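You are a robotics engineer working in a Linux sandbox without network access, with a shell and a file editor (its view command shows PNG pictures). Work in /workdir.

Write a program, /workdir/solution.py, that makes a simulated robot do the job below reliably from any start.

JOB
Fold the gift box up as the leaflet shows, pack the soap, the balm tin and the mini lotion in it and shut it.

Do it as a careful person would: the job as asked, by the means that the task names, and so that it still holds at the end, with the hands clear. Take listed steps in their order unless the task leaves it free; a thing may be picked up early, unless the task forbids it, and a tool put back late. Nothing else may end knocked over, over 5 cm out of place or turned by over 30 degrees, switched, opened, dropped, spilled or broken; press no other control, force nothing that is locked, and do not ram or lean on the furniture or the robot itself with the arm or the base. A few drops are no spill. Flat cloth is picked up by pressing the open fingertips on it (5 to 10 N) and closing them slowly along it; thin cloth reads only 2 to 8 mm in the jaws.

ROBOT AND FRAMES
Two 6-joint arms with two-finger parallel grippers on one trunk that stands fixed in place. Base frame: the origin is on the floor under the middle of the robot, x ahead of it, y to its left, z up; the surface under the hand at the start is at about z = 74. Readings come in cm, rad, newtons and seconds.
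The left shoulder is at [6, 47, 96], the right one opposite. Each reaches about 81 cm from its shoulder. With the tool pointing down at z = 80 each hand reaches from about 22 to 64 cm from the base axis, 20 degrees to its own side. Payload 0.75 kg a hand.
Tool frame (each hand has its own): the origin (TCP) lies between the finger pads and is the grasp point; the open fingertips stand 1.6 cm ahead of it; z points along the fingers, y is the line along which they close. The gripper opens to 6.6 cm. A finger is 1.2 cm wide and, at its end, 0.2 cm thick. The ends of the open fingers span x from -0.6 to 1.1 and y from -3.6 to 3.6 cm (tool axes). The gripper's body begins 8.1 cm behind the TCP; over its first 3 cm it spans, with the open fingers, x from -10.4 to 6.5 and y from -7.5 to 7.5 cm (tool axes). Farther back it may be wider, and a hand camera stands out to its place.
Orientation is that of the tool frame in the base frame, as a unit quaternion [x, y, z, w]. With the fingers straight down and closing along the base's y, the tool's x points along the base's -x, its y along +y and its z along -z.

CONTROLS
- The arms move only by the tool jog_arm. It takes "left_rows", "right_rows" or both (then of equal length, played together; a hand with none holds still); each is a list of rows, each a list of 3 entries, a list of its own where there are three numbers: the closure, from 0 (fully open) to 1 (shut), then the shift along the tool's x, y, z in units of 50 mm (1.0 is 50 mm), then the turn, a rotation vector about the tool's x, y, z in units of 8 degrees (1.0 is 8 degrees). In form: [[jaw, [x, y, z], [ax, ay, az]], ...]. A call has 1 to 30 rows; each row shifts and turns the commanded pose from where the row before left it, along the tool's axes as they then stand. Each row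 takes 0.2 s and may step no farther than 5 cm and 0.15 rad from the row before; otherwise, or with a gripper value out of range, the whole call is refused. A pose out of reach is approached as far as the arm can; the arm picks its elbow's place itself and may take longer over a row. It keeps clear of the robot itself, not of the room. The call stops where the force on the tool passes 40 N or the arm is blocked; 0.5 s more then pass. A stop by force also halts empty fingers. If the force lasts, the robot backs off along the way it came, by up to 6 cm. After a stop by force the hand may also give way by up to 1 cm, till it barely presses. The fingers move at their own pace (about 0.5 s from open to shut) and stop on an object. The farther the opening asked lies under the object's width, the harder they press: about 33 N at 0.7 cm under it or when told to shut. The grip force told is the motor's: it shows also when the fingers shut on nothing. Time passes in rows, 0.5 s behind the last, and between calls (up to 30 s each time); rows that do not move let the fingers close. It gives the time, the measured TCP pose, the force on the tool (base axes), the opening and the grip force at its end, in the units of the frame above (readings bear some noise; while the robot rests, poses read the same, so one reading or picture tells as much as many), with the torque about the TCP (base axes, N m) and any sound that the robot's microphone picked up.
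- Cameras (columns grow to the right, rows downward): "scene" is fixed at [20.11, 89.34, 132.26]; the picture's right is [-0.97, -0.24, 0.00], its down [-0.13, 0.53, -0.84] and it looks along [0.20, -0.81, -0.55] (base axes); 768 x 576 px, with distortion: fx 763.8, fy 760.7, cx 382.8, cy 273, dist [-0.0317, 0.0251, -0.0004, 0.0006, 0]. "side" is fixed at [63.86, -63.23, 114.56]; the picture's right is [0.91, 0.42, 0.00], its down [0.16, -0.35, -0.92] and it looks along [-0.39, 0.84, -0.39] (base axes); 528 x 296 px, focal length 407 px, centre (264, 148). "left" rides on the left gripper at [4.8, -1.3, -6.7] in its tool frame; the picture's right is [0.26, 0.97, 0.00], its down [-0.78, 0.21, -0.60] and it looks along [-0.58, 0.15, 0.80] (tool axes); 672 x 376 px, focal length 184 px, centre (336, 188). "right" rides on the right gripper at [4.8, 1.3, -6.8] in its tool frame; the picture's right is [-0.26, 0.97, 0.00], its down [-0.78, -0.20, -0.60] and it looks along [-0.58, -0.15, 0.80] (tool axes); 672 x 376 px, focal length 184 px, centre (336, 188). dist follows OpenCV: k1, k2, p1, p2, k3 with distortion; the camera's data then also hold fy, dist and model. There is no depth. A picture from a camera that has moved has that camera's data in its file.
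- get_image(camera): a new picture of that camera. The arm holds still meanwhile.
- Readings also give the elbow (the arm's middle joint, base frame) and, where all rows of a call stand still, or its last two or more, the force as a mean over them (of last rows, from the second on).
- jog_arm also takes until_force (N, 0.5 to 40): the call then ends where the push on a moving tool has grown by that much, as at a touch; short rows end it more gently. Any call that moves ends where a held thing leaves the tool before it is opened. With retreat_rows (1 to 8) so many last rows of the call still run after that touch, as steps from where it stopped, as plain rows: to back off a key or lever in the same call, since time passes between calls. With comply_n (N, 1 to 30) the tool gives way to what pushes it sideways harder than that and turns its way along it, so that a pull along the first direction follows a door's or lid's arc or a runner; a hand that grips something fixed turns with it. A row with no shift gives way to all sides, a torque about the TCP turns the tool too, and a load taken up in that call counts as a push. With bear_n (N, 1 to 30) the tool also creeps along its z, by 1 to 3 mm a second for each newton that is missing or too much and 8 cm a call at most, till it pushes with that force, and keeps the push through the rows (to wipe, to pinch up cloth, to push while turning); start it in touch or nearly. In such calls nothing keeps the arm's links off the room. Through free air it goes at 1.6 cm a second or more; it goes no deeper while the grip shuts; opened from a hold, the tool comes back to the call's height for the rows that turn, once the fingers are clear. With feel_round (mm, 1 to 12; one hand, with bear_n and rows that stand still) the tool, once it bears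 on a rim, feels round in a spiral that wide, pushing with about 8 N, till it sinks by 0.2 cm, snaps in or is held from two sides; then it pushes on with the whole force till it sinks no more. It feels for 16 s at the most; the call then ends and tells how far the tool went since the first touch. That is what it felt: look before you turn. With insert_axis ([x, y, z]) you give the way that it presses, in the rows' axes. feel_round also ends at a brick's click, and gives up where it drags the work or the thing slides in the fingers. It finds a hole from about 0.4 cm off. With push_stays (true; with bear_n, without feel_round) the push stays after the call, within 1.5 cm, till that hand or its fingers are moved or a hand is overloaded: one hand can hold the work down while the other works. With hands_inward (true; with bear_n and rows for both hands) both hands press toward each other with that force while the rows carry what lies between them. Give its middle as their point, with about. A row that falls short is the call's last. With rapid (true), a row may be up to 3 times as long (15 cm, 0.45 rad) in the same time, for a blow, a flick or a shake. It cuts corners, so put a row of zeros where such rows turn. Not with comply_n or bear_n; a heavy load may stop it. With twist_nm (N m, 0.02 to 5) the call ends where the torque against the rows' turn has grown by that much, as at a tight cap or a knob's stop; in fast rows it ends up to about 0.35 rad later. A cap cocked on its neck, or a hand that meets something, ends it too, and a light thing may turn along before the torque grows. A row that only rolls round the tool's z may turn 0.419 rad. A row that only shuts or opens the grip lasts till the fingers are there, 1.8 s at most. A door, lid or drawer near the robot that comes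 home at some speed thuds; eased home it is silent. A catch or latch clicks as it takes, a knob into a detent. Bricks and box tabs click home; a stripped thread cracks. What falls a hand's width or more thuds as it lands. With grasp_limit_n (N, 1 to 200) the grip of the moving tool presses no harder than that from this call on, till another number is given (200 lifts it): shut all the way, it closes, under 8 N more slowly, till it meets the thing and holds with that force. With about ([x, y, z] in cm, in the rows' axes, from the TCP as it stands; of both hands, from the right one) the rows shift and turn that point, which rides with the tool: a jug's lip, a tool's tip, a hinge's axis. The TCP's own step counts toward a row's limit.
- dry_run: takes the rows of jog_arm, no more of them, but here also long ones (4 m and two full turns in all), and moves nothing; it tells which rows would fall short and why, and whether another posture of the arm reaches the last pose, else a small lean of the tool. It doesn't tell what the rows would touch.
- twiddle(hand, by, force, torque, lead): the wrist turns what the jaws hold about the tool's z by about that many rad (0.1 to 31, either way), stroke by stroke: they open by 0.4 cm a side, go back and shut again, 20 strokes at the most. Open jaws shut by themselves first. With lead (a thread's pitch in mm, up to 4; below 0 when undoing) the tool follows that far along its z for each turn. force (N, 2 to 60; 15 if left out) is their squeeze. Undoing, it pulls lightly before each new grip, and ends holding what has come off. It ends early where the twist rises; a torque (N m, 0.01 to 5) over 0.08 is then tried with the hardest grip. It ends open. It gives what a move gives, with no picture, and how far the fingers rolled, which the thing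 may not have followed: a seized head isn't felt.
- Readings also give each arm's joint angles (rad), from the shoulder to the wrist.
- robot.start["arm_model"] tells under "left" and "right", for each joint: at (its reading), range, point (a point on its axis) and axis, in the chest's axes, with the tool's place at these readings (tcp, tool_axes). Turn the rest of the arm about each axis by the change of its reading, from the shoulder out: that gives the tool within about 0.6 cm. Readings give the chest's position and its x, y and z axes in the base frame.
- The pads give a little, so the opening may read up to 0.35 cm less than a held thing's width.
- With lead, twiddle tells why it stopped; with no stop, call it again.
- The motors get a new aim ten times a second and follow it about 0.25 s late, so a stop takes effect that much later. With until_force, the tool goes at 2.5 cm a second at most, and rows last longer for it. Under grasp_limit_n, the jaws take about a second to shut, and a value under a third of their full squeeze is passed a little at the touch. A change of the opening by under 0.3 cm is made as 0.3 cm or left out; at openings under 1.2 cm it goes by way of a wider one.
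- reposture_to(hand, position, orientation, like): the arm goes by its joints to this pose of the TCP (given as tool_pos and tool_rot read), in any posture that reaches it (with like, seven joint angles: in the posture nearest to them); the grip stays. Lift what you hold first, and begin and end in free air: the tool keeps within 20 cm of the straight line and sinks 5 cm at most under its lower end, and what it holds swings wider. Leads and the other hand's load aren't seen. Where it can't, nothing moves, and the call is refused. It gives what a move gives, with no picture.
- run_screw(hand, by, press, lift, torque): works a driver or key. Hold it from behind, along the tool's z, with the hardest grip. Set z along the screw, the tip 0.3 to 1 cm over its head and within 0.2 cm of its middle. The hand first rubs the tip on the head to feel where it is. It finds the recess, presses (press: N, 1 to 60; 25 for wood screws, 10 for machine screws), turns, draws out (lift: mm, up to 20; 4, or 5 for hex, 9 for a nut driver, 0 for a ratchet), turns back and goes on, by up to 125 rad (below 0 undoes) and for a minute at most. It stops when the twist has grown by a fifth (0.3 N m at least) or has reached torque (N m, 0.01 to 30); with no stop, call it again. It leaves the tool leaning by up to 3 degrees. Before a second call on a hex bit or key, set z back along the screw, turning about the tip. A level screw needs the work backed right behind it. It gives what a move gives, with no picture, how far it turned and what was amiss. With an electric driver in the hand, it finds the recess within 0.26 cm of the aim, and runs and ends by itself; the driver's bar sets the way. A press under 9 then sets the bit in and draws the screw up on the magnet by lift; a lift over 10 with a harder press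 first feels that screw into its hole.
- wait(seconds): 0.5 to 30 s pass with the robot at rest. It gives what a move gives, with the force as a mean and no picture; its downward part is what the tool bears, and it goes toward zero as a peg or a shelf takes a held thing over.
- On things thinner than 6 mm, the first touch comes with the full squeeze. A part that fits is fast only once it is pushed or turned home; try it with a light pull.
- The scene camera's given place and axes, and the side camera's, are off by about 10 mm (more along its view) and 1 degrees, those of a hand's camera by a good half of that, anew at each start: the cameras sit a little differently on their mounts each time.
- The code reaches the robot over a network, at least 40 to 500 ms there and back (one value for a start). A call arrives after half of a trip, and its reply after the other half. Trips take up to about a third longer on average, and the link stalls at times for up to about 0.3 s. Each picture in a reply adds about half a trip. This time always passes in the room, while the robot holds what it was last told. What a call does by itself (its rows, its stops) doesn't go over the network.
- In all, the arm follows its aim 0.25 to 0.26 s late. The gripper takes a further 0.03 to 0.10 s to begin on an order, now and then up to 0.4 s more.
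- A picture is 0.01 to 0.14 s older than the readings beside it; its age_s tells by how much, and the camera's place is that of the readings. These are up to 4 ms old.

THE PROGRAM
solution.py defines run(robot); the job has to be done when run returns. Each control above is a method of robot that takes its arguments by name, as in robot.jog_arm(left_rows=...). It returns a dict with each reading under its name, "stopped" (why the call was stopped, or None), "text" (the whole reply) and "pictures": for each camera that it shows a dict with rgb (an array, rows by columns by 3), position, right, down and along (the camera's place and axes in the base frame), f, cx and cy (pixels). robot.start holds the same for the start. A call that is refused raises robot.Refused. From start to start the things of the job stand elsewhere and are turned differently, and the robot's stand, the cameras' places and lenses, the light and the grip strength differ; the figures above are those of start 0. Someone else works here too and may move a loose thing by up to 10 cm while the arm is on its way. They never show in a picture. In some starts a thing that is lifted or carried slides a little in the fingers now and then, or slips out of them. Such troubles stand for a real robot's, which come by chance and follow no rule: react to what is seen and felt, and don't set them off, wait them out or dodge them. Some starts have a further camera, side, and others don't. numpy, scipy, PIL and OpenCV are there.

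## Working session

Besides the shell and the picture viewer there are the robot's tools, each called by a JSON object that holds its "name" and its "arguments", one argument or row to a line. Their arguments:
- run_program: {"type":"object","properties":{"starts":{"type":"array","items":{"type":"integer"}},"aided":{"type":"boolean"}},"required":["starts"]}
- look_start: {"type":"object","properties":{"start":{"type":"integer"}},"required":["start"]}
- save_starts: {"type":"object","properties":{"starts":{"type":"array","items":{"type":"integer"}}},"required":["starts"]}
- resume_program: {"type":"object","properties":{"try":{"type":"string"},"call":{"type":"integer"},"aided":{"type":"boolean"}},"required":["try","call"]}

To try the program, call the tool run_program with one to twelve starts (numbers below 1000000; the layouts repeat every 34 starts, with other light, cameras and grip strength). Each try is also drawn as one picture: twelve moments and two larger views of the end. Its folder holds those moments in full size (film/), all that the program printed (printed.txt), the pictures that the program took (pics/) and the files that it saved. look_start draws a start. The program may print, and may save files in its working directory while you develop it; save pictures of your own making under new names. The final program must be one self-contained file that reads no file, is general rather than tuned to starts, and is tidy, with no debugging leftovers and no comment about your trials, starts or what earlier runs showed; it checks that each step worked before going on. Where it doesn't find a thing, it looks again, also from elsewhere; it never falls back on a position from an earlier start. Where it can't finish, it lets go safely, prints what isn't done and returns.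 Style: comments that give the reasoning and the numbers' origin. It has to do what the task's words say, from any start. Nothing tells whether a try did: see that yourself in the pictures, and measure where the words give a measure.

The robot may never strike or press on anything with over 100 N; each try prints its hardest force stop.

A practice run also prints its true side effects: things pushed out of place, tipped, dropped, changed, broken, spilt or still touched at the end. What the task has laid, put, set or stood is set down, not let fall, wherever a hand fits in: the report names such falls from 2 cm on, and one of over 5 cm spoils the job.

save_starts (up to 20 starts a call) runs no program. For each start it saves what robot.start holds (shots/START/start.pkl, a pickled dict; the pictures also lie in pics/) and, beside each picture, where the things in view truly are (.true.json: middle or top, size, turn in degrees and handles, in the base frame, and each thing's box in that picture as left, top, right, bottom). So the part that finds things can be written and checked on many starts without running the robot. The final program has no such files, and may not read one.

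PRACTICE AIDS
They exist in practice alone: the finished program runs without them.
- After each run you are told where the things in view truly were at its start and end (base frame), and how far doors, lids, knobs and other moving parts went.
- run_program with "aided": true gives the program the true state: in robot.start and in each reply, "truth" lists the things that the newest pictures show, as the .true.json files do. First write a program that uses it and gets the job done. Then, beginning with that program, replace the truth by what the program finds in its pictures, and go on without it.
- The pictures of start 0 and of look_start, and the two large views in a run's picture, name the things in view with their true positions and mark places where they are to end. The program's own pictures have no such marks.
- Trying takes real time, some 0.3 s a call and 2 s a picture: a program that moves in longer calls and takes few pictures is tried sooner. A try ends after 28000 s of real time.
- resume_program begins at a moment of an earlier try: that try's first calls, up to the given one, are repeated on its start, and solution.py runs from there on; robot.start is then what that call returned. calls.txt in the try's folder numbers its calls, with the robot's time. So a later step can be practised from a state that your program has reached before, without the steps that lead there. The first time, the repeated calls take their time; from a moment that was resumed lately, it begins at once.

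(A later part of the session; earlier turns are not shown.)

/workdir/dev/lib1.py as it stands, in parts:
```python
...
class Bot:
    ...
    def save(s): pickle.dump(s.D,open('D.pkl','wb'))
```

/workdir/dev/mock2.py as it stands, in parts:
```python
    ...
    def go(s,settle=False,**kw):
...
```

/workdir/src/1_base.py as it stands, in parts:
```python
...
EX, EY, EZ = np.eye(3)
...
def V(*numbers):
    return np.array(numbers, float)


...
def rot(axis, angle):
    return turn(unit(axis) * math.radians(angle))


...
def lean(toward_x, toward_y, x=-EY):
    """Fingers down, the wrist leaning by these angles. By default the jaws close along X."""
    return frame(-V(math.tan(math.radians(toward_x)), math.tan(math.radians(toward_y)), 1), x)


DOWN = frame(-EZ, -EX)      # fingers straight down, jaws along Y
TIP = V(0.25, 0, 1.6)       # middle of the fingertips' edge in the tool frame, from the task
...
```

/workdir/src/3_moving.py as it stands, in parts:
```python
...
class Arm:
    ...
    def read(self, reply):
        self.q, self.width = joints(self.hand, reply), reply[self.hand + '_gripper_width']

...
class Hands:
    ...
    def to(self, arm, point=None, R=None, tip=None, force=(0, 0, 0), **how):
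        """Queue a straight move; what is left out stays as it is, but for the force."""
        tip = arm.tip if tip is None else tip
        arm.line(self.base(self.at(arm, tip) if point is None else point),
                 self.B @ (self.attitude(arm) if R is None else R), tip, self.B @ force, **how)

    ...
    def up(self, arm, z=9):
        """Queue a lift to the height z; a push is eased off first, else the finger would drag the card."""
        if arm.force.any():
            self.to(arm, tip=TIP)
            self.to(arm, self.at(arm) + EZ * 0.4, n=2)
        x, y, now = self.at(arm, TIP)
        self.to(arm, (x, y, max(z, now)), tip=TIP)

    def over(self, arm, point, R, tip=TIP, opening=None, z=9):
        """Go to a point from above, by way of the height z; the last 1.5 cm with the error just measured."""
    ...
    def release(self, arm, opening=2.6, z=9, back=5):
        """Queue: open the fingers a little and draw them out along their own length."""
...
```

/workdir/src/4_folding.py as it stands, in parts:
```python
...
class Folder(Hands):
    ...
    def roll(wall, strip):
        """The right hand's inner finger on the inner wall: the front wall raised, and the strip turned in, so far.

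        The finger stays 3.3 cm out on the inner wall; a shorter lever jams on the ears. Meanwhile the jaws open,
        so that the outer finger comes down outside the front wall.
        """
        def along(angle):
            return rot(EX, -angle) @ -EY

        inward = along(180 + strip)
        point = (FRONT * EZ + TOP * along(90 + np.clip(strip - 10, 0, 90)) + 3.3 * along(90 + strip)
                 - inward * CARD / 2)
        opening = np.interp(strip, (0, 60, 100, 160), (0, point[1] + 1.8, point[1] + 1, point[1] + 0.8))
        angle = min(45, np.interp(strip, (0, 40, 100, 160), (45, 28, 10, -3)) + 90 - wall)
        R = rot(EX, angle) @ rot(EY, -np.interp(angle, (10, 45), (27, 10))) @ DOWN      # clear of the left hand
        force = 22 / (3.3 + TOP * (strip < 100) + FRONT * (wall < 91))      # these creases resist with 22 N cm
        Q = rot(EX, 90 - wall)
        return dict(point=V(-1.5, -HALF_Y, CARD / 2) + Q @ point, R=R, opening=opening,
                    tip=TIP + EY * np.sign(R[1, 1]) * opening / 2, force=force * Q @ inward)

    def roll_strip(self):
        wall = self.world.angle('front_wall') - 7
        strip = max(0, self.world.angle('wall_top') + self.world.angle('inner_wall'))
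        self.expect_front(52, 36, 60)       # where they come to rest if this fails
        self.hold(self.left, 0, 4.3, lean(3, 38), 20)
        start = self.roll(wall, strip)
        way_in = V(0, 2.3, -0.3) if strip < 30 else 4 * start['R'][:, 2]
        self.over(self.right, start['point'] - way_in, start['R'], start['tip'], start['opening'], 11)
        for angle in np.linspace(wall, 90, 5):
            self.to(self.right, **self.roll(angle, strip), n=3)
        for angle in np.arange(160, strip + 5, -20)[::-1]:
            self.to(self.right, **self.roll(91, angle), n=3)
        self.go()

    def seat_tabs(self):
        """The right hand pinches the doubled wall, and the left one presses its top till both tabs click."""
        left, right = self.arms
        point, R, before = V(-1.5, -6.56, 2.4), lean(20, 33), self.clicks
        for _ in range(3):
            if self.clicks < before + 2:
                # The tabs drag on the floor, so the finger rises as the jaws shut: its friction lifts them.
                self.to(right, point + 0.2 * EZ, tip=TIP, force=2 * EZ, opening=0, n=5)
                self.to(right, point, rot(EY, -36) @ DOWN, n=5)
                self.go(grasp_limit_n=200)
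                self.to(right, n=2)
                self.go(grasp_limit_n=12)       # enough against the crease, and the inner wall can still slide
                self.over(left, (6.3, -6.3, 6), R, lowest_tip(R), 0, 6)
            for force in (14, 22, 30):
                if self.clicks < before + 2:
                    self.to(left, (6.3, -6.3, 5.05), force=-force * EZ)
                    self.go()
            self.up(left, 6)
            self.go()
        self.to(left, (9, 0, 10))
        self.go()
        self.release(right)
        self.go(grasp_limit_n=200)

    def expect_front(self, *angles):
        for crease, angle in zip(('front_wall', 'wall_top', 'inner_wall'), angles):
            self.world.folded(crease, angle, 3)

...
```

```bash
cd /workdir; dev/lg 200 | sed -E 's/(fbe|nbe|ffe|nfe|fs|ns)=[0-9]+\?? //g' | cut -c1-200
```

```text
== #180 t=374 roll_front
-- #180 t=374 try: the front wall does not lock
#183 hold<roll_strip l 0.0,4.5,0.0 e 0.0,0.2,-0.3 F -2,5,21 w0.00 | -0.0,0.1,0.7 fw=33  
#187 roll_strip<act2 r -2.0,-4.9,1.6 e -0.5,0.0,-0.3 F -2,3,2 w2.85 | 0.1,0.0,0.7 iw=62 wt=97  
#188 seat_tabs<act2 r -1.9,-6.7,2.1 e -0.4,-0.2,-0.3 F 2,3,-1 w0.82 | 0.1,-0.1,0.7 iw=110 wt=70  
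#189 seat_tabs<act2 r -1.9,-6.7,2.0 e -0.4,-0.1,-0.4 F 1,3,-1 w0.86 | 0.1,-0.1,0.7 iw=110 wt=70  
#192 seat_tabs<act2 l 6.0,-6.4,4.8 e -0.3,-0.1,-0.3 F -3,2,16 w0.00 | -0.2,0.2,1.7 T1 iw=110 wt=70  
#193 seat_tabs<act2 l 6.0,-6.5,4.7 e -0.3,-0.2,-0.3 F -1,-1,24 w0.00 | -0.2,0.2,1.7 T1 iw=110 wt=70  
#194 seat_tabs<act2 l 6.0,-6.5,4.7 e -0.3,-0.2,-0.3 F -2,-1,30 w0.00 | -0.2,0.2,1.7 T1 iw=109 wt=71  
#195 seat_tabs<act2 l 6.3,-7.0,5.8 e -0.1,-0.2,-0.2 F -1,-1,-3 w0.00 | -0.1,0.1,1.7 iw=109 wt=71  
#196 seat_tabs<act2 r -1.9,-6.6,2.1 e -0.4,-0.0,-0.3 F -3,-3,2 w0.82 | -0.0,0.0,0.7 iw=109 wt=71  
#197 seat_tabs<act2 r -1.9,-6.6,2.1 e -0.4,0.0,-0.3 F -4,-5,1 w0.86 | -0.0,0.1,0.7 iw=109 wt=71  
#200 seat_tabs<act2 l 6.1,-6.4,4.8 e -0.2,-0.1,-0.3 F 1,-5,15 w0.00 | -0.1,0.2,1.7 iw=109 wt=71  
#201 seat_tabs<act2 l 6.1,-6.4,4.7 e -0.2,-0.1,-0.4 F 2,-6,21 w0.00 | -0.1,0.2,1.7 iw=109 wt=71  
#202 seat_tabs<act2 l 6.1,-6.4,4.7 e -0.2,-0.1,-0.4 F 3,-6,31 w0.00 | -0.1,0.2,1.7 iw=109 wt=71  
#203 seat_tabs<act2 l 6.2,-6.5,5.5 e -0.3,0.3,-0.5 F 2,-2,-2 w0.00 | -0.2,0.3,1.7 iw=108 wt=72  
#204 seat_tabs<act2 r -1.9,-6.3,2.2 e -0.4,0.2,-0.2 F -3,-2,0 w0.82 | -0.1,0.3,1.7 iw=108 wt=72  
#205 seat_tabs<act2 r -2.0,-6.4,2.0 e -0.5,0.1,-0.4 F -2,-3,1 w0.86 | -0.1,0.1,0.7 iw=108 wt=72  
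#208 seat_tabs<act2 l 6.0,-6.4,4.7 e -0.3,-0.1,-0.3 F 2,-2,15 w0.00 | -0.2,0.2,1.7 iw=108 wt=72  
#209 seat_tabs<act2 l 6.0,-6.4,4.7 e -0.3,-0.1,-0.3 F -0,-2,22 w0.00 | -0.2,0.2,1.7 iw=108 wt=72  
#210 seat_tabs<act2 l 6.0,-6.4,4.7 e -0.3,-0.1,-0.4 F -2,-0,29 w0.00 | -0.2,0.2,1.7 iw=108 wt=72  
#211 seat_tabs<act2 l 6.1,-6.8,5.7 e -0.3,-0.0,-0.3 F 3,-1,-3 w0.00 | -0.2,0.3,1.7 iw=108 wt=72  
#212 seat_tabs<act2 l 9.3,0.1,9.9 e 0.3,0.1,-0.1 F 4,-3,-1 w0.00 | -0.2,0.3,1.7 iw=108 wt=72  
#213 seat_tabs<act2 r -4.8,-6.3,8.8 e -0.3,0.3,-0.2 F 1,2,-2 w2.57 | -0.2,0.3,1.7 iw=106 wt=72  
#216 LOOK SLSLSL at 38.4,13.1,13.9 iw=112 OFF wt-27 iw+6 fs-5 ns-11 | 0.1,-0.1,1.1 iw=106 wt=72
-- #216 t=436 try: the front wall does not lock
#219 pinch<act2 r -1.4,-6.4,2.5 e 0.1,0.2,0.1 F -2,-2,2 w0.82 | 0.0,0.2,1.1 iw=107 wt=73  
#220 seat_tabs<act2 r -1.4,-6.4,2.5 e 0.1,0.2,0.1 F -3,-5,1 w0.82 | 0.0,0.2,0.1 iw=107 wt=73  
#221 seat_tabs<act2 r -1.4,-6.3,2.5 e 0.1,0.2,0.1 F -2,-3,1 w0.86 | 0.1,0.3,0.1 iw=107 wt=73  
#224 seat_tabs<act2 l 6.0,-6.3,4.8 e -0.3,-0.0,-0.3 F -2,1,17 w0.00 | -0.1,0.4,1.1 iw=107 wt=73  
#225 seat_tabs<act2 l 6.0,-6.3,4.8 e -0.3,-0.0,-0.3 F -2,1,23 w0.00 | -0.1,0.4,1.1 T1 iw=107 wt=74  
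#226 seat_tabs<act2 l 6.0,-6.4,4.8 e -0.3,-0.1,-0.3 F -0,-1,31 w0.00 | -0.1,0.4,1.1 T1 iw=106 wt=74  
#227 seat_tabs<act2 l 6.0,-6.8,5.7 e -0.4,-0.0,-0.3 F 1,-1,-3 w0.00 | -0.1,0.4,1.1 iw=106 wt=74  
#228 seat_tabs<act2 r -1.2,-6.0,2.9 e 0.3,0.5,0.5 F 1,0,1 w0.82 | 0.0,0.6,1.1 T1 iw=107 wt=74  
#229 seat_tabs<act2 r -1.4,-6.2,2.5 e 0.1,0.3,0.1 F -3,-3,1 w0.86 | -0.1,0.4,1.1 iw=107 wt=74  
#232 seat_tabs<act2 l 6.0,-6.2,4.7 e -0.3,0.1,-0.3 F -2,0,17 w0.00 | -0.3,0.5,1.1 T1 iw=106 wt=74  
#233 seat_tabs<act2 l 6.1,-6.2,4.7 e -0.2,0.1,-0.3 F -1,0,25 w0.00 | -0.3,0.5,1.1 T1 iw=106 wt=75  
#234 seat_tabs<act2 l 6.0,-6.2,4.6 e -0.3,0.1,-0.4 F -1,1,31 w0.00 | -0.3,0.5,1.1 T1 iw=106 wt=75  
#235 seat_tabs<act2 l 6.1,-6.6,5.5 e -0.3,0.2,-0.5 F 1,-2,-3 w0.00 | -0.2,0.5,1.1 T1 iw=106 wt=74  
#236 seat_tabs<act2 r -1.4,-6.1,2.7 e 0.1,0.5,0.3 F -2,-2,1 w0.82 | -0.2,0.6,1.1 iw=106 wt=74  
#237 seat_tabs<act2 r -1.4,-6.0,2.7 e 0.1,0.6,0.3 F 0,1,-0 w0.86 | -0.2,0.6,1.1 iw=106 wt=74  
#240 seat_tabs<act2 l 6.1,-6.0,4.8 e -0.2,0.3,-0.2 F -3,1,18 w0.00 | -0.3,0.6,1.1 T1 iw=106 wt=74  
#241 seat_tabs<act2 l 6.1,-6.1,4.7 e -0.2,0.2,-0.3 F -4,2,24 w0.00 | -0.3,0.6,1.1 T1 iw=106 wt=75  
#242 seat_tabs<act2 l 6.1,-6.2,4.7 e -0.2,0.1,-0.4 F -2,-1,32 w0.00 | -0.3,0.6,1.1 T2 iw=105 wt=75  
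#243 seat_tabs<act2 l 6.3,-6.6,5.6 e -0.1,0.2,-0.4 F 2,-2,-2 w0.00 | -0.3,0.6,1.1 T1 iw=105 wt=76  
#244 seat_tabs<act2 l 9.4,0.2,9.9 e 0.4,0.2,-0.1 F 4,-3,-1 w0.00 | -0.3,0.6,1.1 T1 iw=105 wt=75  
#245 seat_tabs<act2 r -4.6,-6.0,8.9 e -0.2,0.6,-0.1 F 0,-0,-2 w2.65 | -0.3,0.6,1.1 iw=104 wt=75  
#248 LOOK SLSLSL at 38.0,13.8,14.6 iw=113 OFF wt-23 iw+9 fs-4 ns-11 | 0.1,-0.1,0.4 iw=104 wt=75
-- #248 t=484 try: the front wall does not lock
#251 pinch<act2 r -1.5,-6.4,2.3 e 0.0,0.1,-0.1 F -0,0,3 w0.90 | 0.1,0.2,0.4 iw=105 wt=75  
#252 seat_tabs<act2 r -1.5,-6.5,2.3 e 0.0,0.1,-0.1 F -0,2,2 w0.90 | 0.1,0.2,0.4 iw=105 wt=75  
#253 seat_tabs<act2 r -1.5,-6.5,2.3 e 0.0,0.1,-0.1 F -1,-3,3 w0.86 | 0.1,0.2,0.4 iw=105 wt=75  
#256 seat_tabs<act2 l 6.0,-6.5,4.8 e -0.3,-0.2,-0.3 F 0,-4,13 w0.00 | -0.0,0.2,0.4 iw=105 wt=75  
#257 seat_tabs<act2 l 6.0,-6.5,4.7 e -0.3,-0.2,-0.4 F 0,-3,20 w0.00 | -0.0,0.2,0.4 iw=105 wt=75  
#258 seat_tabs<act2 l 6.0,-6.5,4.6 e -0.3,-0.2,-0.4 F 1,-4,28 w0.00 | -0.0,0.2,1.4 iw=105 wt=75  
#259 seat_tabs<act2 l 6.1,-6.6,5.6 e -0.3,0.2,-0.4 F -0,-1,-3 w0.00 | -0.1,0.2,1.4 iw=105 wt=76  
#260 seat_tabs<act2 r -1.5,-6.5,2.3 e -0.0,0.0,-0.1 F -1,-1,4 w0.86 | -0.0,0.2,0.4 iw=105 wt=76  
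#261 seat_tabs<act2 r -1.5,-6.5,2.3 e 0.0,0.1,-0.1 F -1,-2,4 w0.86 | -0.0,0.2,0.4 iw=105 wt=76  
#264 seat_tabs<act2 l 6.1,-6.3,4.7 e -0.2,-0.0,-0.4 F 1,-4,15 w0.00 | -0.1,0.3,1.4 iw=105 wt=75  
#265 seat_tabs<act2 l 6.0,-6.4,4.7 e -0.3,-0.1,-0.4 F -1,-2,23 w0.00 | -0.1,0.3,1.4 iw=105 wt=76  
#266 seat_tabs<act2 l 6.1,-6.4,4.7 e -0.2,-0.1,-0.4 F 1,-4,32 w0.00 | -0.1,0.3,1.4 iw=104 wt=76  
#267 seat_tabs<act2 l 6.3,-6.6,5.6 e -0.1,0.3,-0.4 F 1,-2,-3 w0.00 | -0.1,0.3,1.4 iw=104 wt=76  
#268 seat_tabs<act2 r -1.6,-6.3,2.4 e -0.1,0.3,-0.0 F 0,1,2 w0.86 | -0.1,0.3,1.4 iw=104 wt=76  
#269 seat_tabs<act2 r -1.5,-6.3,2.3 e -0.0,0.3,-0.1 F 0,1,4 w0.86 | -0.0,0.3,1.4 iw=104 wt=76  
#272 seat_tabs<act2 l 6.1,-6.3,4.7 e -0.2,-0.0,-0.3 F 1,-2,18 w0.00 | -0.1,0.4,1.4 iw=104 wt=76  
#273 seat_tabs<act2 l 6.0,-6.4,4.7 e -0.3,-0.1,-0.3 F -0,-2,24 w0.00 | -0.1,0.4,1.4 iw=104 wt=76  
#274 seat_tabs<act2 l 6.1,-6.4,4.7 e -0.2,-0.1,-0.3 F 1,-4,32 w0.00 | -0.1,0.4,1.4 T1 iw=104 wt=76  
#275 seat_tabs<act2 l 6.1,-6.7,5.7 e -0.3,0.1,-0.3 F 2,-1,-2 w0.00 | -0.1,0.4,1.4 iw=104 wt=76  
#276 seat_tabs<act2 l 9.2,0.2,9.7 e 0.2,0.2,-0.3 F 4,-4,-2 w0.00 | -0.1,0.4,1.4 iw=104 wt=76  
#277 seat_tabs<act2 r -4.6,-6.6,8.5 e -0.2,-0.1,-0.6 F 0,2,-2 w2.54 | -0.1,0.3,1.4 iw=103 wt=76  
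#280 LOOK SLSLSL at 37.8,14.2,15.4 iw=113 OFF wt-22 iw+10 ns-11 | 0.1,-0.1,0.6 iw=103 wt=76
-- #280 t=538 try: the front wall does not lock
#283 pinch<act2 r -1.5,-6.6,2.3 e 0.0,-0.0,-0.1 F -2,-3,0 w0.86 | 0.1,0.1,0.6 iw=104 wt=76  
#284 seat_tabs<act2 r -1.4,-6.4,2.6 e 0.1,0.2,0.2 F -1,-1,-0 w0.86 | 0.1,0.3,0.6 iw=104 wt=76  
#285 seat_tabs<act2 r -1.4,-6.4,2.4 e 0.1,0.1,0.0 F 0,-1,0 w0.86 | 0.1,0.3,0.6 iw=104 wt=76  
#288 seat_tabs<act2 l 5.9,-6.4,4.8 e -0.4,-0.1,-0.3 F -0,-1,16 w0.00 | -0.2,0.4,1.6 iw=104 wt=76  
#289 seat_tabs<act2 l 5.9,-6.4,4.8 e -0.4,-0.1,-0.3 F -1,-1,23 w0.00 | -0.2,0.4,1.6 iw=104 wt=76  
#290 seat_tabs<act2 l 5.9,-6.4,4.7 e -0.4,-0.1,-0.3 F -0,-2,32 w0.00 | -0.2,0.3,1.6 T1 iw=104 wt=76  
#291 seat_tabs<act2 l 6.0,-6.8,5.7 e -0.4,0.1,-0.3 F 1,-2,-1 w0.00 | -0.2,0.4,1.6 iw=104 wt=76  
#292 seat_tabs<act2 r -1.5,-6.3,2.5 e -0.0,0.2,0.1 F -3,-2,1 w0.86 | -0.1,0.4,0.6 iw=104 wt=76  
#293 seat_tabs<act2 r -1.6,-6.3,2.4 e -0.1,0.3,0.0 F -3,-3,1 w0.86 | -0.1,0.4,0.6 iw=105 wt=76  
#296 seat_tabs<act2 l 6.0,-6.2,4.7 e -0.3,0.1,-0.3 F -0,-2,16 w0.00 | -0.3,0.4,1.6 iw=105 wt=76  
#297 seat_tabs<act2 l 6.0,-6.2,4.7 e -0.3,0.1,-0.3 F -1,-2,22 w0.00 | -0.3,0.4,1.6 iw=105 wt=76  
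#298 seat_tabs<act2 l 6.1,-6.2,4.8 e -0.2,0.1,-0.3 F -2,-2,31 w0.00 | -0.3,0.4,1.6 iw=104 wt=76  
#299 seat_tabs<act2 l 6.2,-6.4,5.5 e -0.2,0.4,-0.5 F 0,-1,-2 w0.00 | -0.4,0.5,1.6 iw=104 wt=76  
#300 seat_tabs<act2 r -1.7,-6.2,2.4 e -0.2,0.4,-0.0 F -2,-3,1 w0.86 | -0.3,0.5,1.6 iw=104 wt=76  
#301 seat_tabs<act2 r -1.7,-6.2,2.4 e -0.2,0.3,-0.0 F -3,-3,0 w0.86 | -0.3,0.4,1.6 iw=104 wt=76  
#304 seat_tabs<act2 l 6.0,-6.1,4.7 e -0.3,0.2,-0.4 F -2,1,18 w0.00 | -0.5,0.5,1.6 T1 iw=104 wt=76  
#305 seat_tabs<act2 l 6.0,-6.1,4.7 e -0.3,0.2,-0.4 F -2,-0,24 w0.00 | -0.5,0.5,1.6 T1 iw=104 wt=76  
#306 seat_tabs<act2 l 6.0,-6.1,4.6 e -0.3,0.2,-0.4 F -1,-0,32 w0.00 | -0.5,0.5,1.6 T1 iw=104  
#307 seat_tabs<act2 l 6.1,-6.7,5.6 e -0.3,0.1,-0.4 F 2,-2,-2 w0.00 | -0.5,0.5,1.6 iw=104 wt=76  
#308 seat_tabs<act2 l 9.1,0.1,9.8 e 0.1,0.1,-0.2 F 4,-2,-1 w0.00 | -0.4,0.5,1.6 iw=104 wt=76  
#309 seat_tabs<act2 r -4.7,-6.0,9.0 e -0.3,0.6,-0.1 F 1,2,-2 w2.57 | -0.4,0.4,1.6 iw=103 wt=76  
#312 LOOK SLSLSL at 37.4,14.8,16.5 iw=113 OFF wt-22 iw+10 ffe-4 ns-10 | 0.0,-0.2,0.5 iw=103 wt=76
STOPPED roll_front Stuck('the front wall does not lock') ['run:1699', 'roll_front:1275', '_repeat:1681', 'repeat:910']
#313 let_go<run l 0.5,11.4,24.7 e -0.1,0.1,-0.1 F 1,1,0 | 0.0,-0.2,0.5 iw=103 wt=76  
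#314 let_go<run l 0.6,11.4,24.7 e -0.0,0.1,-0.1 F -0,0,-1 | 0.0,-0.2,0.5 iw=103 wt=76  
#315 let_go<run r -4.6,-6.5,9.3 e -0.1,0.0,0.0 F -1,-2,-1 w4.02 | 0.0,-0.2,0.5 iw=103 wt=76  
#316 let_go<run r -7.6,-6.2,13.0 e -0.2,0.3,-0.3 F 3,5,-1 w4.02 | 0.0,-0.2,0.5 iw=103 wt=76  
```

```bash
cd /workdir; python3 - <<'EOF'
s=open('src/4_folding.py').read()
a=s.index("    def seat_tabs("); b=s.index("    def expect_front(")
s=s[:a]+'''    def seat_tabs(self):
        """The right hand pinches the doubled wall, and the left one presses its top till both tabs click.

        The top slopes up to its inner edge, where alone a push has a lever: the left fingertips lie across it.
        """
        left, right = self.arms
        point, edge = V(-1.5, -6.56, 2.4), V(6.3, -6.15, 5.1)
        # The tabs drag on the floor, so the finger rises as the jaws shut: its friction lifts them.
        self.to(right, point + 0.2 * EZ, tip=TIP, force=2 * EZ, opening=0, n=5)
        self.to(right, point, rot(EY, -36) @ DOWN, n=5)
        self.go()
        self.to(right, n=2)
        self.go(grasp_limit_n=12)       # enough against the crease, and the inner wall can still slide
        self.over(left, edge + EZ, lean(21, 11), TIP, 0)
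        for force in (14, 22, 30):
            if self.clicks < 2:
                self.to(left, edge, force=-force * EZ)
                self.go()
        self.up(left, 7)
        self.to(left, (9, 0, 10))
        self.go()
        self.release(right)
        self.go(grasp_limit_n=200)

'''+s[b:]
open('src/4_folding.py','w').write(s)
EOF
python3 dev/mock2.py 8 -v --roll_front | grep -E 'seat|overl'
```

```text
8 roll_front seat_tabs:1240 act:1265 {'gg': 2.5} 0/10 [-3.  2. 12.]
8 roll_front over:784 seat_tabs:1243 {'lext': 3.5, 'lq4': 2.8, 'ltab': 2.4, 'gg': 1.1} 19/21 4/21 0/21 14/21 [ 1. -4. 18.]
8 roll_front over:784 seat_tabs:1243 {'lext': 3.7, 'gg': 1.6} 0/1 0/1 [ 1. -4. 18.]
8 roll_front seat_tabs:1247 act:1265 {'lext': 3.8, 'gg': 1.7} 0/3 0/3 [ 1. -4. 18.]
8 roll_front seat_tabs:1247 act:1265 {'lext': 3.8, 'gg': 2.0} 0/2 0/2 [ 1. -8. 18.]
8 roll_front seat_tabs:1250 act:1265 {'lext': 3.7, 'gg': 1.7} 7/11 7/11 [ 1. -4. 18.]
8 roll_front overlook:835 act:1272 {'lext': 2.9, 'lq4': 2.5} 4/14 4/14
```

```bash
cd /workdir; sed -i 's/V(-1.5, -6.56, 2.4)/V(-2.5, -6.56, 2.4)/g; s/V(-1.5, -HALF_Y, CARD \/ 2) + Q/V(-2.5, -HALF_Y, CARD \/ 2) + Q/; s/self.hold(self.left, 0, 4.3, lean(3, 38), 20)/self.hold(self.left, -0.5, 4.3, lean(3, 38), 20)/' src/4_folding.py; python3 dev/mock2.py 8 23 -m --roll_front; dev/mk runs/046_start8/w180.pkl
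```

```text
8 roll_front over:784 hold:789 {'lq4': 1.3} 0/7
8 roll_front over:784 seat_tabs:1243 {'gg': 1.7} 14/21 [ 0. -4. 18.]
23 roll_front over:784 hold:789 {'lq4': 1.3} 0/7
23 roll_front roll_strip:1228 act:1262 {'rsoap': 1.5} 2/39
23 roll_front over:784 seat_tabs:1243 {'gg': 1.7} 14/21 [ 0. -4. 18.]
```

{"name": "resume_program", "arguments": {
  "try": "046_start8",
  "call": 180,
  "aided": true
}}

```text
start 8: the program ran to its end; ended at 753 s after 183 calls; force stops 0; side effects: none; picture: runs/050_start8/film.png
truly, at the start (base frame, cm): gift box middle [49.1, 22.2, 74.1], turned 26.0 degrees; soap middle [41.8, -11.8, 75.9], turned 90.0 degrees; gift box inside top [49.0, 22.4, 74.3], turned 26.0 degrees; balm tin middle [50.6, -11.8, 75.8], turned 74.0 degrees; mini lotion middle [59.2, -13.8, 75.9], turned 169.0 degrees; gift box left side middle [39.1, 17.5, 74.1], turned to 0.0 degrees (shut 90.0, open 0.0); gift box left back ear middle [35.1, 25.8, 74.1], turned to 0.0 degrees (shut 90.0, open 0.0); gift box left front ear middle [43.2, 8.9, 74.1], turned to -0.0 degrees (shut 90.0, open 0.0); parts board middle [50.5, -12.8, 74.4], turned 84.0 degrees; gift box left lid wing middle [32.1, 34.5, 74.1], turned to 0.0 degrees (shut 90.0, open 0.0); gift box back wall middle [45.0, 30.6, 74.1], turned to -0.0 degrees (shut 90.0, open 0.0); gift box front wall middle [53.1, 13.8, 74.1], turned to -0.0 degrees (shut 90.0, open 0.0); gift box wall top middle [54.3, 11.3, 74.1], turned to -0.0 degrees (shut 90.0, open 0.0); gift box lid middle [41.3, 38.6, 74.1], turned to 0.0 degrees (shut 90.0, open 0.0); gift box inner wall middle [55.4, 8.9, 74.1], turned to 0.0 degrees (shut 90.0, open 0.0); gift box right side middle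 [59.1, 27.0, 74.1], turned to 0.0 degrees (shut 90.0, open 0.0)
truly, at the end (base frame, cm): gift box middle [39.9, 16.5, 74.1], turned 14.0 degrees; soap middle [36.7, 14.5, 75.4], turned -167.0 degrees; gift box inside top [39.8, 16.7, 74.3], turned 14.0 degrees; balm tin middle [44.4, 16.4, 75.3], turned 169.0 degrees; mini lotion middle [30.2, -5.3, 75.1], turned -163.0 degrees; gift box left front ear middle [35.8, 8.8, 76.6], turned to 89.6 degrees (shut 90.0, open 0.0); gift box wall top middle [41.4, 10.1, 79.0], turned to 79.8 degrees (shut 90.0, open 0.0); gift box front wall middle [41.5, 9.8, 76.6], turned to 89.5 degrees (shut 90.0, open 0.0); gift box inner wall middle [41.4, 10.5, 76.7], turned to 99.2 degrees (shut 90.0, open 0.0); gift box left side middle [31.4, 14.5, 76.6], turned to 88.8 degrees (shut 90.0, open 0.0); parts board middle [50.5, -12.8, 74.4], turned 84.0 degrees; gift box right front ear middle [47.1, 11.5, 76.6], turned to 89.6 degrees (shut 90.0, open 0.0); gift box left back ear middle [32.5, 21.7, 76.6], turned to 86.3 degrees (shut 90.0, open 0.0); gift box right side middle [48.3, 18.6, 76.6], turned to 88.8 degrees (shut 90.0, open 0.0); gift box back wall middle [37.8, 25.0, 75.8], turned to 42.2 degrees (shut 90.0, open 0.0); gift box right back ear middle [44.1, 24.5, 76.6], turned to 86.7 degrees (shut 90.0, open 0.0)
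truly, parts that move: gift box left side turns from 90 (shut) to 0 (open) degrees: 0 at the start, 0 to 90 on the way, 88.8 at the end; gift box left back ear turns from 90 (shut) to 0 (open) degrees: 0 at the start, 0 to 90 on the way, 86.3 at the end; gift box left front ear turns from 90 (shut) to 0 (open) degrees: -0 at the start, -0 to 89.8 on the way, 89.6 at the end; gift box left lid wing turns from 90 (shut) to 0 (open) degrees: 0 at the start, -0.1 to 146.6 on the way, 87.6 at the end; gift box back wall turns from 90 (shut) to 0 (open) degrees: -0 at the start, -1.1 to 45.4 on the way, 42.2 at the end; gift box front wall turns from 90 (shut) to 0 (open) degrees: -0 at the start, -0 to 90.3 on the way, 89.5 at the end; gift box wall top turns from 90 (shut) to 0 (open) degrees: -0 at the start, -0 to 97.1 on the way, 79.8 at the end; gift box lid turns from 90 (shut) to 0 (open) degrees: 0 at the start, -0.3 to 10.9 on the way, 0.2 at the end
stopped at pack the left hand falls short
```

```bash
cd /workdir; dev/lg 200 | sed -E 's/(fbe|nbe|ffe|nfe|fs|ns)=[0-9]+\?? //g' | cut -c1-200 | head -${N:-130}
```

```text
== #180 t=374 roll_front
-- #180 t=374 try: the front wall does not lock
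#183 hold<roll_strip l -0.4,4.5,0.1 e 0.1,0.2,-0.2 F -4,7,24 w0.00 | 0.1,0.0,0.7 fw=33  
#187 roll_strip<act2 r -3.0,-5.0,1.7 e -0.5,-0.1,-0.2 F -2,3,3 w2.81 | 0.1,-0.1,0.7 iw=62 wt=97  
#188 seat_tabs<act2 r -2.8,-6.9,2.1 e -0.3,-0.4,-0.3 F 0,2,-0 w0.82 | 0.1,-0.2,0.7 iw=111 wt=70  
#189 seat_tabs<act2 r -2.8,-6.9,2.1 e -0.3,-0.4,-0.3 F 1,2,-4 w0.86 | 0.1,-0.2,0.7 iw=110 wt=70  
#192 seat_tabs<act2 l 6.2,-6.2,5.1 e -0.1,-0.1,0.0 F -1,1,17 w0.00 | 0.2,-0.2,0.7 T1 iw=108 wt=72  
#193 seat_tabs<act2 l 6.2,-6.3,5.1 e -0.1,-0.1,-0.0 F 1,-2,26 w0.00 | 0.2,-0.2,0.7 T1 heard: click, click 
#194 seat_tabs<act2 l 9.4,-0.0,10.0 e 0.4,-0.0,-0.0 F 6,-5,-0 w0.00 | 0.2,-0.2,0.7  
#195 seat_tabs<act2 r -5.6,-6.6,8.8 e -0.2,-0.1,-0.2 F 1,2,-1 w2.61 | 0.2,-0.2,0.7  
#198 LOOK SLSLSL at 39.1,12.7,13.8 OFF wt-17 iw+5 | -0.2,-0.2,0.2 wt=80
== #198 t=414 raise_back
-- #198 t=414 try: the back wall does not stay folded
#201 pinch<present r -3.8,-6.6,2.6 e 0.2,-0.1,-0.1 F -2,-4,1 w0.86 | -0.2,-0.1,0.2  
#202 slide<present r -4.5,-6.3,2.7 e -0.5,0.3,-0.0 F -3,-6,1 w0.86 | -0.9,0.3,0.0  
#205 LOOK SLSLSL at 41.2,13.5,5.1 wt=56 iw=106 bw=-3 OFF wt-24 iw+5 | -0.0,-0.2,-0.1 wt=80
#207 act2<raise_back l 0.4,31.0,14.3 e 0.4,0.0,0.3 F 0,-0,2 w0.00 | 0.1,-0.2,-0.1  
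#208 act2<raise_back l 0.1,32.1,8.2 e 0.1,0.1,0.2 F 0,0,1 w0.00 r -3.3,-7.6,2.2 e -0.1,0.3,0.1 F 3,5,-2 w0.86 | 0.4,-0.5,-0.1 T20  
#209 act2<raise_back l 0.2,25.5,8.2 e 0.2,0.5,0.2 F 3,1,-2 w0.00 | 0.4,-0.5,-0.1 T20  
#210 act2<raise_back l 0.0,4.3,18.6 e 0.0,0.3,-0.3 F -4,3,0 w0.00 r -3.2,-7.2,2.2 e 0.0,-0.1,-0.1 F -3,-7,1 w0.86 | 0.5,-0.5,-0.1 T1 f=3 l=11  
#215 LOOK SLSLSL at 41.5,13.3,5.1 bw=43 OFF wt-28 iw+7 | 0.0,-0.1,-0.1 bw=45 l=10? wt=80
== #215 t=457 fold_lid_tabs
-- #215 t=457 try: the far wing does not stay folded
#216 slide<present r -3.5,-6.5,2.7 e 0.1,0.4,0.4 F 3,4,-3 w0.86 | 0.2,0.1,0.0 T16 bw=45?  
#219 LOOK SLSLSL at 43.2,13.1,14.2 fw=93 wt=48 iw=108 bw=42 OFF wt-33 iw+8 | -0.1,-0.3,-0.2 T16 bw=44 wt=80
#222 bend<act2 l 10.7,17.3,9.6 e -0.1,0.2,-0.2 F 7,-3,-1 w5.26 | -0.1,-0.4,-0.2 T16 bw=44?  
#223 bend<act2 l 10.7,17.1,9.8 e -0.1,0.1,0.1 F 3,-0,0 w0.20 | 0.0,-0.4,-0.2 T16 bw=44?  
#224 bend<act2 l 6.0,16.4,10.5 e 0.1,0.3,-0.2 F 4,-2,0 w0.20 | -0.1,-0.5,-0.2 T15 bw=44? gw=147 f=-24  
#226 bend<act2 l 8.2,16.2,20.9 e -0.2,-0.2,-0.1 F -5,4,-2 w2.26 | 0.0,-0.6,-0.2 T15 bw=45 gw=88 f=-11  
#230 LOOK SLSLSL at 43.3,12.9,13.8 gw=88 OFF wt-35 iw+9 | 0.0,-0.3,0.2 T15 bw=45? gw=88 f=-11 wt=80
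-- #230 t=510 try: the near wing does not stay folded
#234 bend<act2 l -10.7,16.9,10.0 e 0.0,0.1,-0.1 F -1,2,-0 w5.26 | 0.0,-0.3,0.2 T16 bw=45? gw=88? f=-11  
#235 bend<act2 l -10.7,16.5,10.1 e 0.1,-0.2,0.0 F -0,2,0 w0.20 | 0.0,-0.3,0.2 T16 bw=45? gw=88? f=-11  
#236 bend<act2 l -5.8,15.9,11.1 e 0.1,0.1,0.1 F -2,-1,1 w0.20 | -0.1,-0.2,1.2 T16 bw=45? gw=88 f=-23 nw=146  
#238 bend<act2 l -7.8,16.1,21.0 e 0.6,0.3,-0.0 F -2,3,-3 w2.30 | 0.0,-0.2,1.2 T16 bw=44 gw=88? f=-11 nw=88  
#242 LOOK SLSLSL at 43.3,12.9,14.3 nw=87 OFF wt-35 iw+12 | 0.0,-0.2,0.7 T16 bw=44 gw=88? f=-11 nw=88? wt=80
-- #242 t=566 try: the flap does not stay folded
#243 slide<present r -3.4,-7.0,2.6 e 0.5,0.2,0.8 F -3,-6,5 w0.86 | 0.2,-0.4,0.0 bw=44 gw=88? f=-11 nw=88?  
#246 LOOK SLSLSL at 41.3,13.8,4.9 fw=93 wt=47 iw=113 bw=43 f=-11 gw=88 nw=87 OFF wt-33 iw+14 | -0.0,-0.2,0.1 bw=44 gw=88? f=-11 nw=88? wt=81
#249 bend<act2 l 2.0,21.0,13.1 e 0.0,-0.0,-0.0 F 0,1,2 w5.30 | -0.0,-0.2,0.1 bw=44? gw=88 f=-11 nw=88  
#250 bend<act2 l 2.0,21.0,13.0 e -0.0,-0.0,-0.2 F 1,2,1 w0.20 | -0.0,-0.2,0.1 bw=44? gw=88 f=-11 nw=88  
#251 bend<act2 l 1.7,19.4,11.8 e -0.3,0.0,-0.1 F -2,2,0 w0.20 | -0.2,0.0,1.1 bw=44? gw=88 f=107 nw=88  
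#253 bend<act2 l 1.2,17.4,20.7 e -0.4,-0.2,-0.3 F -0,-1,-3 w2.30 | -0.2,0.0,1.1 bw=44? gw=88 f=59 nw=88?  
#256 LOOK SLSLSL at 41.0,14.0,5.6 f=59 OFF wt-32 iw+15 | -0.0,-0.2,0.4 bw=42 gw=88? f=59 nw=88? wt=81
== #256 t=595 pack
#257 slide<present r -3.2,-7.4,2.6 e 0.8,-0.2,1.1 F -3,-8,7 w0.86 | 0.8,-0.6,-1.0 bw=42 gw=88? f=59 nw=88?  
#260 LOOK SLSLSL at 39.9,17.1,14.1 fw=93 wt=50 iw=116 bw=42 f=59 gw=88 nw=87 OFF wt-31 iw+16 | -0.1,-0.2,-0.1 bw=42 gw=88? f=59 nw=88? wt=81
#261 pack<run r -7.8,-6.4,9.2 e -0.1,0.1,-0.1 F -1,-2,-2 w2.57 | -0.5,-0.4,-0.1 bw=42 gw=88? f=59 nw=88  
#264 LOOK SLSLSL at 39.5,16.8,13.6 fw=93 wt=51 iw=118 bw=42 f=58 gw=88 nw=87 OFF wt-28 iw+18 | -0.1,-0.1,0.4 bw=42? gw=88 f=59 nw=88 wt=80
-- #264 t=602 pack soap
#265 FIND soap scene span 36 z 74.8 none | 41.3,-11.7,75.9 yaw 90.0 T0
#267 locate<pack_good r -6.9,-23.9,18.0 e 0.4,-0.2,0.0 F 5,4,0 | -0.1,-0.1,0.4 bw=42 gw=88 f=59 nw=88  
#268 FIND soap right span 36 z 74.8 41.1,-11.4,77.0 yaw 90 | 41.3,-11.7,75.9 yaw 90.0 T0
#274 FIND soap right span 12 z 74.8 41.3,-11.4,77.0 yaw 90 | 41.3,-11.7,75.9 yaw 90.0 T0
#274 FIND soap right span 12 z 74.8 41.3,-11.4,77.0 yaw 90 | 41.3,-11.7,75.9 yaw 90.0 T0
#277 carry<pack_good r -4.9,-27.9,1.6 e 0.0,-0.1,0.1 F -2,-2,6 w4.72 | -0.1,-0.1,0.4 bw=42? gw=88 f=59 nw=88  
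#278 carry<pack_good r -14.3,-18.4,4.6 e -0.1,0.0,-0.3 F 3,4,-2 w4.72 | -0.1,-0.1,0.4 bw=42? gw=88 f=59 nw=88  
#281 carry<pack_good r -14.2,-18.5,0.6 e 0.0,-0.0,-0.0 F 0,-0,3 w4.72 | -0.1,-0.1,0.4 bw=42? gw=88 f=59 nw=88  
#282 carry<pack_good r -14.4,-18.3,10.0 e -0.1,0.1,0.0 F 0,-0,-3 w5.62 | -0.1,-0.1,0.4 bw=42? gw=88 f=59 nw=88  
#283 FIND soap right span 6 z 74.0 29.9,-4.6,76.2 yaw 106 | 29.9,-4.8,75.1 yaw 105.0 T0
#287 FIND soap left span 12 z 74.8 29.8,-4.5,77.0 yaw 106 | 29.9,-4.8,75.1 yaw 105.0 T0
#287 FIND soap left span 12 z 74.0 30.0,-4.7,76.2 yaw 106 | 29.9,-4.8,75.1 yaw 105.0 T0
#290 carry<pack_good l -14.3,-18.5,0.5 e -0.0,0.1,-0.1 F -2,6,4 w4.72 | -0.1,-0.1,0.4 bw=42 gw=88? f=59? nw=88?  
#291 carry<pack_good l -3.3,-1.4,6.5 e 0.3,0.0,-0.3 F 2,-5,-2 w4.72 | -0.1,-0.1,0.4 bw=42 gw=88? f=59? nw=88  
#292 FIND soap left span 3 z 79.9 none | 36.5,14.5,81.1 yaw -166.0 T1
#295 carry<pack_good l -3.7,-1.2,0.8 e -0.1,0.2,-0.2 F 1,0,2 w4.72 | -0.1,-0.1,0.4 bw=42 gw=88? f=59? nw=88?  
#296 carry<pack_good l -3.6,-1.4,10.0 e -0.0,0.0,0.0 F -0,0,-2 w5.62 | -0.1,-0.2,0.4 bw=42 gw=88? f=59? nw=88  
#297 FIND soap left span 6 z 74.3 36.3,14.8,76.5 yaw 13 | 36.2,14.6,75.4 yaw -167.0 T0
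-- #297 t=656 pack tin
#298 FIND tin scene span 36 z 74.8 none | 50.1,-11.7,75.8 yaw 74.0 T0
#300 locate<pack_good r -7.3,-24.0,17.8 e -0.0,-0.3,-0.1 F -4,-3,-1 | -0.1,-0.2,0.4 bw=42 gw=88 f=59 nw=88  
#301 FIND tin right span 36 z 74.8 50.2,-11.4,76.8 yaw -8 | 50.1,-11.7,75.8 yaw 74.0 T0
#307 FIND tin right span 12 z 74.8 50.3,-11.3,76.8 yaw -8 | 50.1,-11.7,75.8 yaw 74.0 T0
#307 FIND tin right span 12 z 74.8 50.3,-11.3,76.8 yaw -8 | 50.1,-11.7,75.8 yaw 74.0 T0
#310 carry<pack_good r 3.9,-29.8,1.5 e 0.1,0.0,0.1 F -1,-1,5 w4.72 | -0.1,-0.2,0.4 bw=42 gw=88 f=59 nw=88  
#311 carry<pack_good r -14.6,-17.8,4.7 e -0.3,0.6,-0.2 F 4,4,-2 w4.72 | -0.1,-0.2,0.4 bw=42? gw=88 f=59 nw=88  
#314 carry<pack_good r -14.4,-18.5,0.6 e -0.1,-0.1,-0.1 F -1,-0,5 w4.72 | -0.1,-0.2,0.4 bw=42? gw=88 f=59 nw=88  
#315 carry<pack_good r -14.3,-18.4,9.8 e -0.0,-0.0,-0.2 F -1,0,-2 w5.62 | -0.1,-0.2,0.4 bw=42? gw=88 f=59 nw=88  
#316 FIND tin right span 6 z 74.0 29.6,-4.6,76.0 yaw -8 | 29.6,-4.8,75.0 yaw 96.0 T0
#320 FIND tin left span 12 z 74.8 29.5,-4.6,76.8 yaw -8 | 29.6,-4.8,75.0 yaw 96.0 T0
#320 FIND tin left span 12 z 74.0 29.7,-4.8,76.0 yaw -8 | 29.6,-4.8,75.0 yaw 96.0 T0
#323 carry<pack_good l -14.6,-18.8,0.7 e 0.1,-0.1,0.0 F 0,-0,5 w4.72 | -0.1,-0.2,0.4 bw=42 gw=88? f=59? nw=88?  
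#324 carry<pack_good l 4.7,-1.2,6.6 e 0.4,0.2,-0.3 F 3,-5,-2 w4.72 | -0.1,-0.2,0.4 bw=42 gw=88 f=59? nw=88?  
#325 FIND tin left span 3 z 79.9 44.2,16.7,81.9 yaw -8 | 44.0,16.5,81.1 yaw 170.0 T0
#328 carry<pack_good l 4.5,-1.2,0.9 e 0.0,0.2,-0.1 F -0,2,4 w4.72 | -0.1,-0.2,0.4 bw=42 gw=88 f=59? nw=88?  
#329 carry<pack_good l 4.5,-1.4,9.9 e 0.0,0.0,-0.1 F 0,-0,-2 w5.62 | -0.1,-0.2,0.4 bw=42 gw=88 f=59? nw=88?  
#330 FIND tin left span 6 z 74.3 43.9,16.5,76.3 yaw -8 | 43.9,16.5,75.3 yaw 169.0 T0
-- #330 t=700 pack lotion
#331 FIND lotion scene span 36 z 74.8 none | 58.7,-13.7,75.9 yaw 169.0 T0
#333 locate<pack_good r -7.3,-24.1,17.9 e 0.0,-0.4,-0.1 F -5,-4,-1 | -0.1,-0.2,0.4 bw=42 gw=88 f=59 nw=88  
#334 FIND lotion right span 36 z 74.8 58.5,-13.4,77.0 yaw 258 | 58.7,-13.7,75.9 yaw 169.0 T0
#340 FIND lotion right span 12 z 74.8 58.8,-13.1,77.0 yaw 258 | 58.7,-13.7,75.9 yaw 169.0 T0
#340 FIND lotion right span 12 z 74.8 58.8,-13.1,77.0 yaw 258 | 58.7,-13.7,75.9 yaw 169.0 T0
#343 carry<pack_good r 11.7,-33.6,1.3 e 0.0,-0.0,-0.1 F 3,1,5 w3.59 | -0.1,-0.2,0.4 bw=42 gw=88 f=59 nw=88  
#344 carry<pack_good r -14.3,-17.9,4.7 e -0.1,0.5,-0.2 F 3,4,-2 w3.59 | -0.1,-0.2,0.4 bw=42? gw=88 f=59 nw=88  
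#347 carry<pack_good r -14.5,-18.5,0.4 e -0.2,-0.1,-0.2 F 0,1,0 w3.59 | -0.1,-0.2,0.4 bw=42? gw=88 f=59 nw=88  
#348 carry<pack_good r -14.5,-18.5,9.7 e -0.2,-0.1,-0.3 F -0,-0,-2 w4.49 | -0.1,-0.2,0.4 bw=42? gw=88 f=59 nw=88  
#349 FIND lotion right span 6 z 74.0 29.7,-5.0,76.2 yaw 287 | 29.7,-5.2,75.1 yaw -163.0 T0
#353 FIND lotion left span 12 z 74.8 none | 29.7,-5.2,75.1 yaw -163.0 T0
#354 let_go<pack_good l -14.7,-18.9,6.2 e 0.1,-0.4,0.4 F 0,-1,1 | -0.1,-0.2,0.4 bw=42 gw=88? f=59? nw=88?  
#355 let_go<pack_good l -14.7,-19.2,6.7 e 0.1,-0.3,0.5 F -0,6,-0 | -0.1,-0.2,0.4 bw=42 gw=88? f=59? nw=88?  
#356 let_go<pack_good l -14.6,-19.6,7.4 e 0.1,-0.4,0.6 F -0,2,1 | -0.1,-0.2,0.4 bw=42 gw=88? f=59? nw=88?  
#357 let_go<pack_good r -16.5,-36.2,23.8 e 0.0,0.0,0.0 F 1,2,0 w6.01 | -0.1,-0.2,0.4 bw=42 gw=88? f=59? nw=88?  
#358 let_go<pack_good r -16.5,-36.2,23.8 e 0.0,0.0,0.0 F 1,1,0 w6.01 | -0.1,-0.2,0.4 bw=42 gw=88? f=59? nw=88?  
STOPPED pack Bumped('the left hand falls short') ['up:773', 'to:748', 'line:700', 'solve:653']
#359 let_go<run l -14.5,-19.8,7.7 e 0.0,-0.2,0.3 F -1,5,-1 | -0.1,-0.2,0.4 bw=42 gw=88? f=59? nw=88?  
#360 let_go<run l -14.5,-20.1,8.6 e 0.1,-0.4,0.9 F -1,8,0 | -0.1,-0.2,0.4 bw=42 gw=88? f=59? nw=88?  
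#361 let_go<run l -14.5,-20.3,8.9 e 0.0,-0.2,0.2 F -0,4,-1 | -0.1,-0.2,0.4 bw=42 gw=88? f=59? nw=88?  
#362 let_go<run r -16.5,-36.2,23.8 e -0.0,0.0,-0.0 F -0,-0,-0 | -0.1,-0.2,0.4 bw=42 gw=88? f=59? nw=88?  
#363 let_go<run r -16.5,-36.2,23.8 e -0.0,0.0,-0.0 F 0,-0,-0 | -0.1,-0.2,0.4 bw=42 gw=88? f=59? nw=88?  
```

```bash
cd /workdir; ls runs/050_start8/pics/*.png | tail -32 | xargs -n1 basename | tr '\n' ' '
```

```text
286_left.png 295_scene.png 296_left.png 299_scene.png 300_left.png 303_scene.png 304_left.png 305_scene.png 308_right.png 310_scene.png 311_right.png 314_right.png 323_right.png 327_left.png 333_left.png 338_left.png 339_scene.png 342_right.png 344_scene.png 345_right.png 348_right.png 357_right.png 361_left.png 366_left.png 372_left.png 373_scene.png 376_right.png 378_scene.png 379_right.png 382_right.png 391_right.png 395_left.png 
```

```bash
cd /workdir; python3 -c "
from PIL import Image
P='runs/050_start8/pics/'
ims=[Image.open(P+n+'.png').convert('RGB') for n in ('305_scene','311_right','333_left','395_left')]
W=Image.new('RGB',(1344,952)); W.paste(ims[0],(0,0)); W.paste(ims[1],(672,100)); W.paste(ims[2],(0,576)); W.paste(ims[3],(672,576)); W.save('/tmp/o.png')"
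```

```text
(no output)
```

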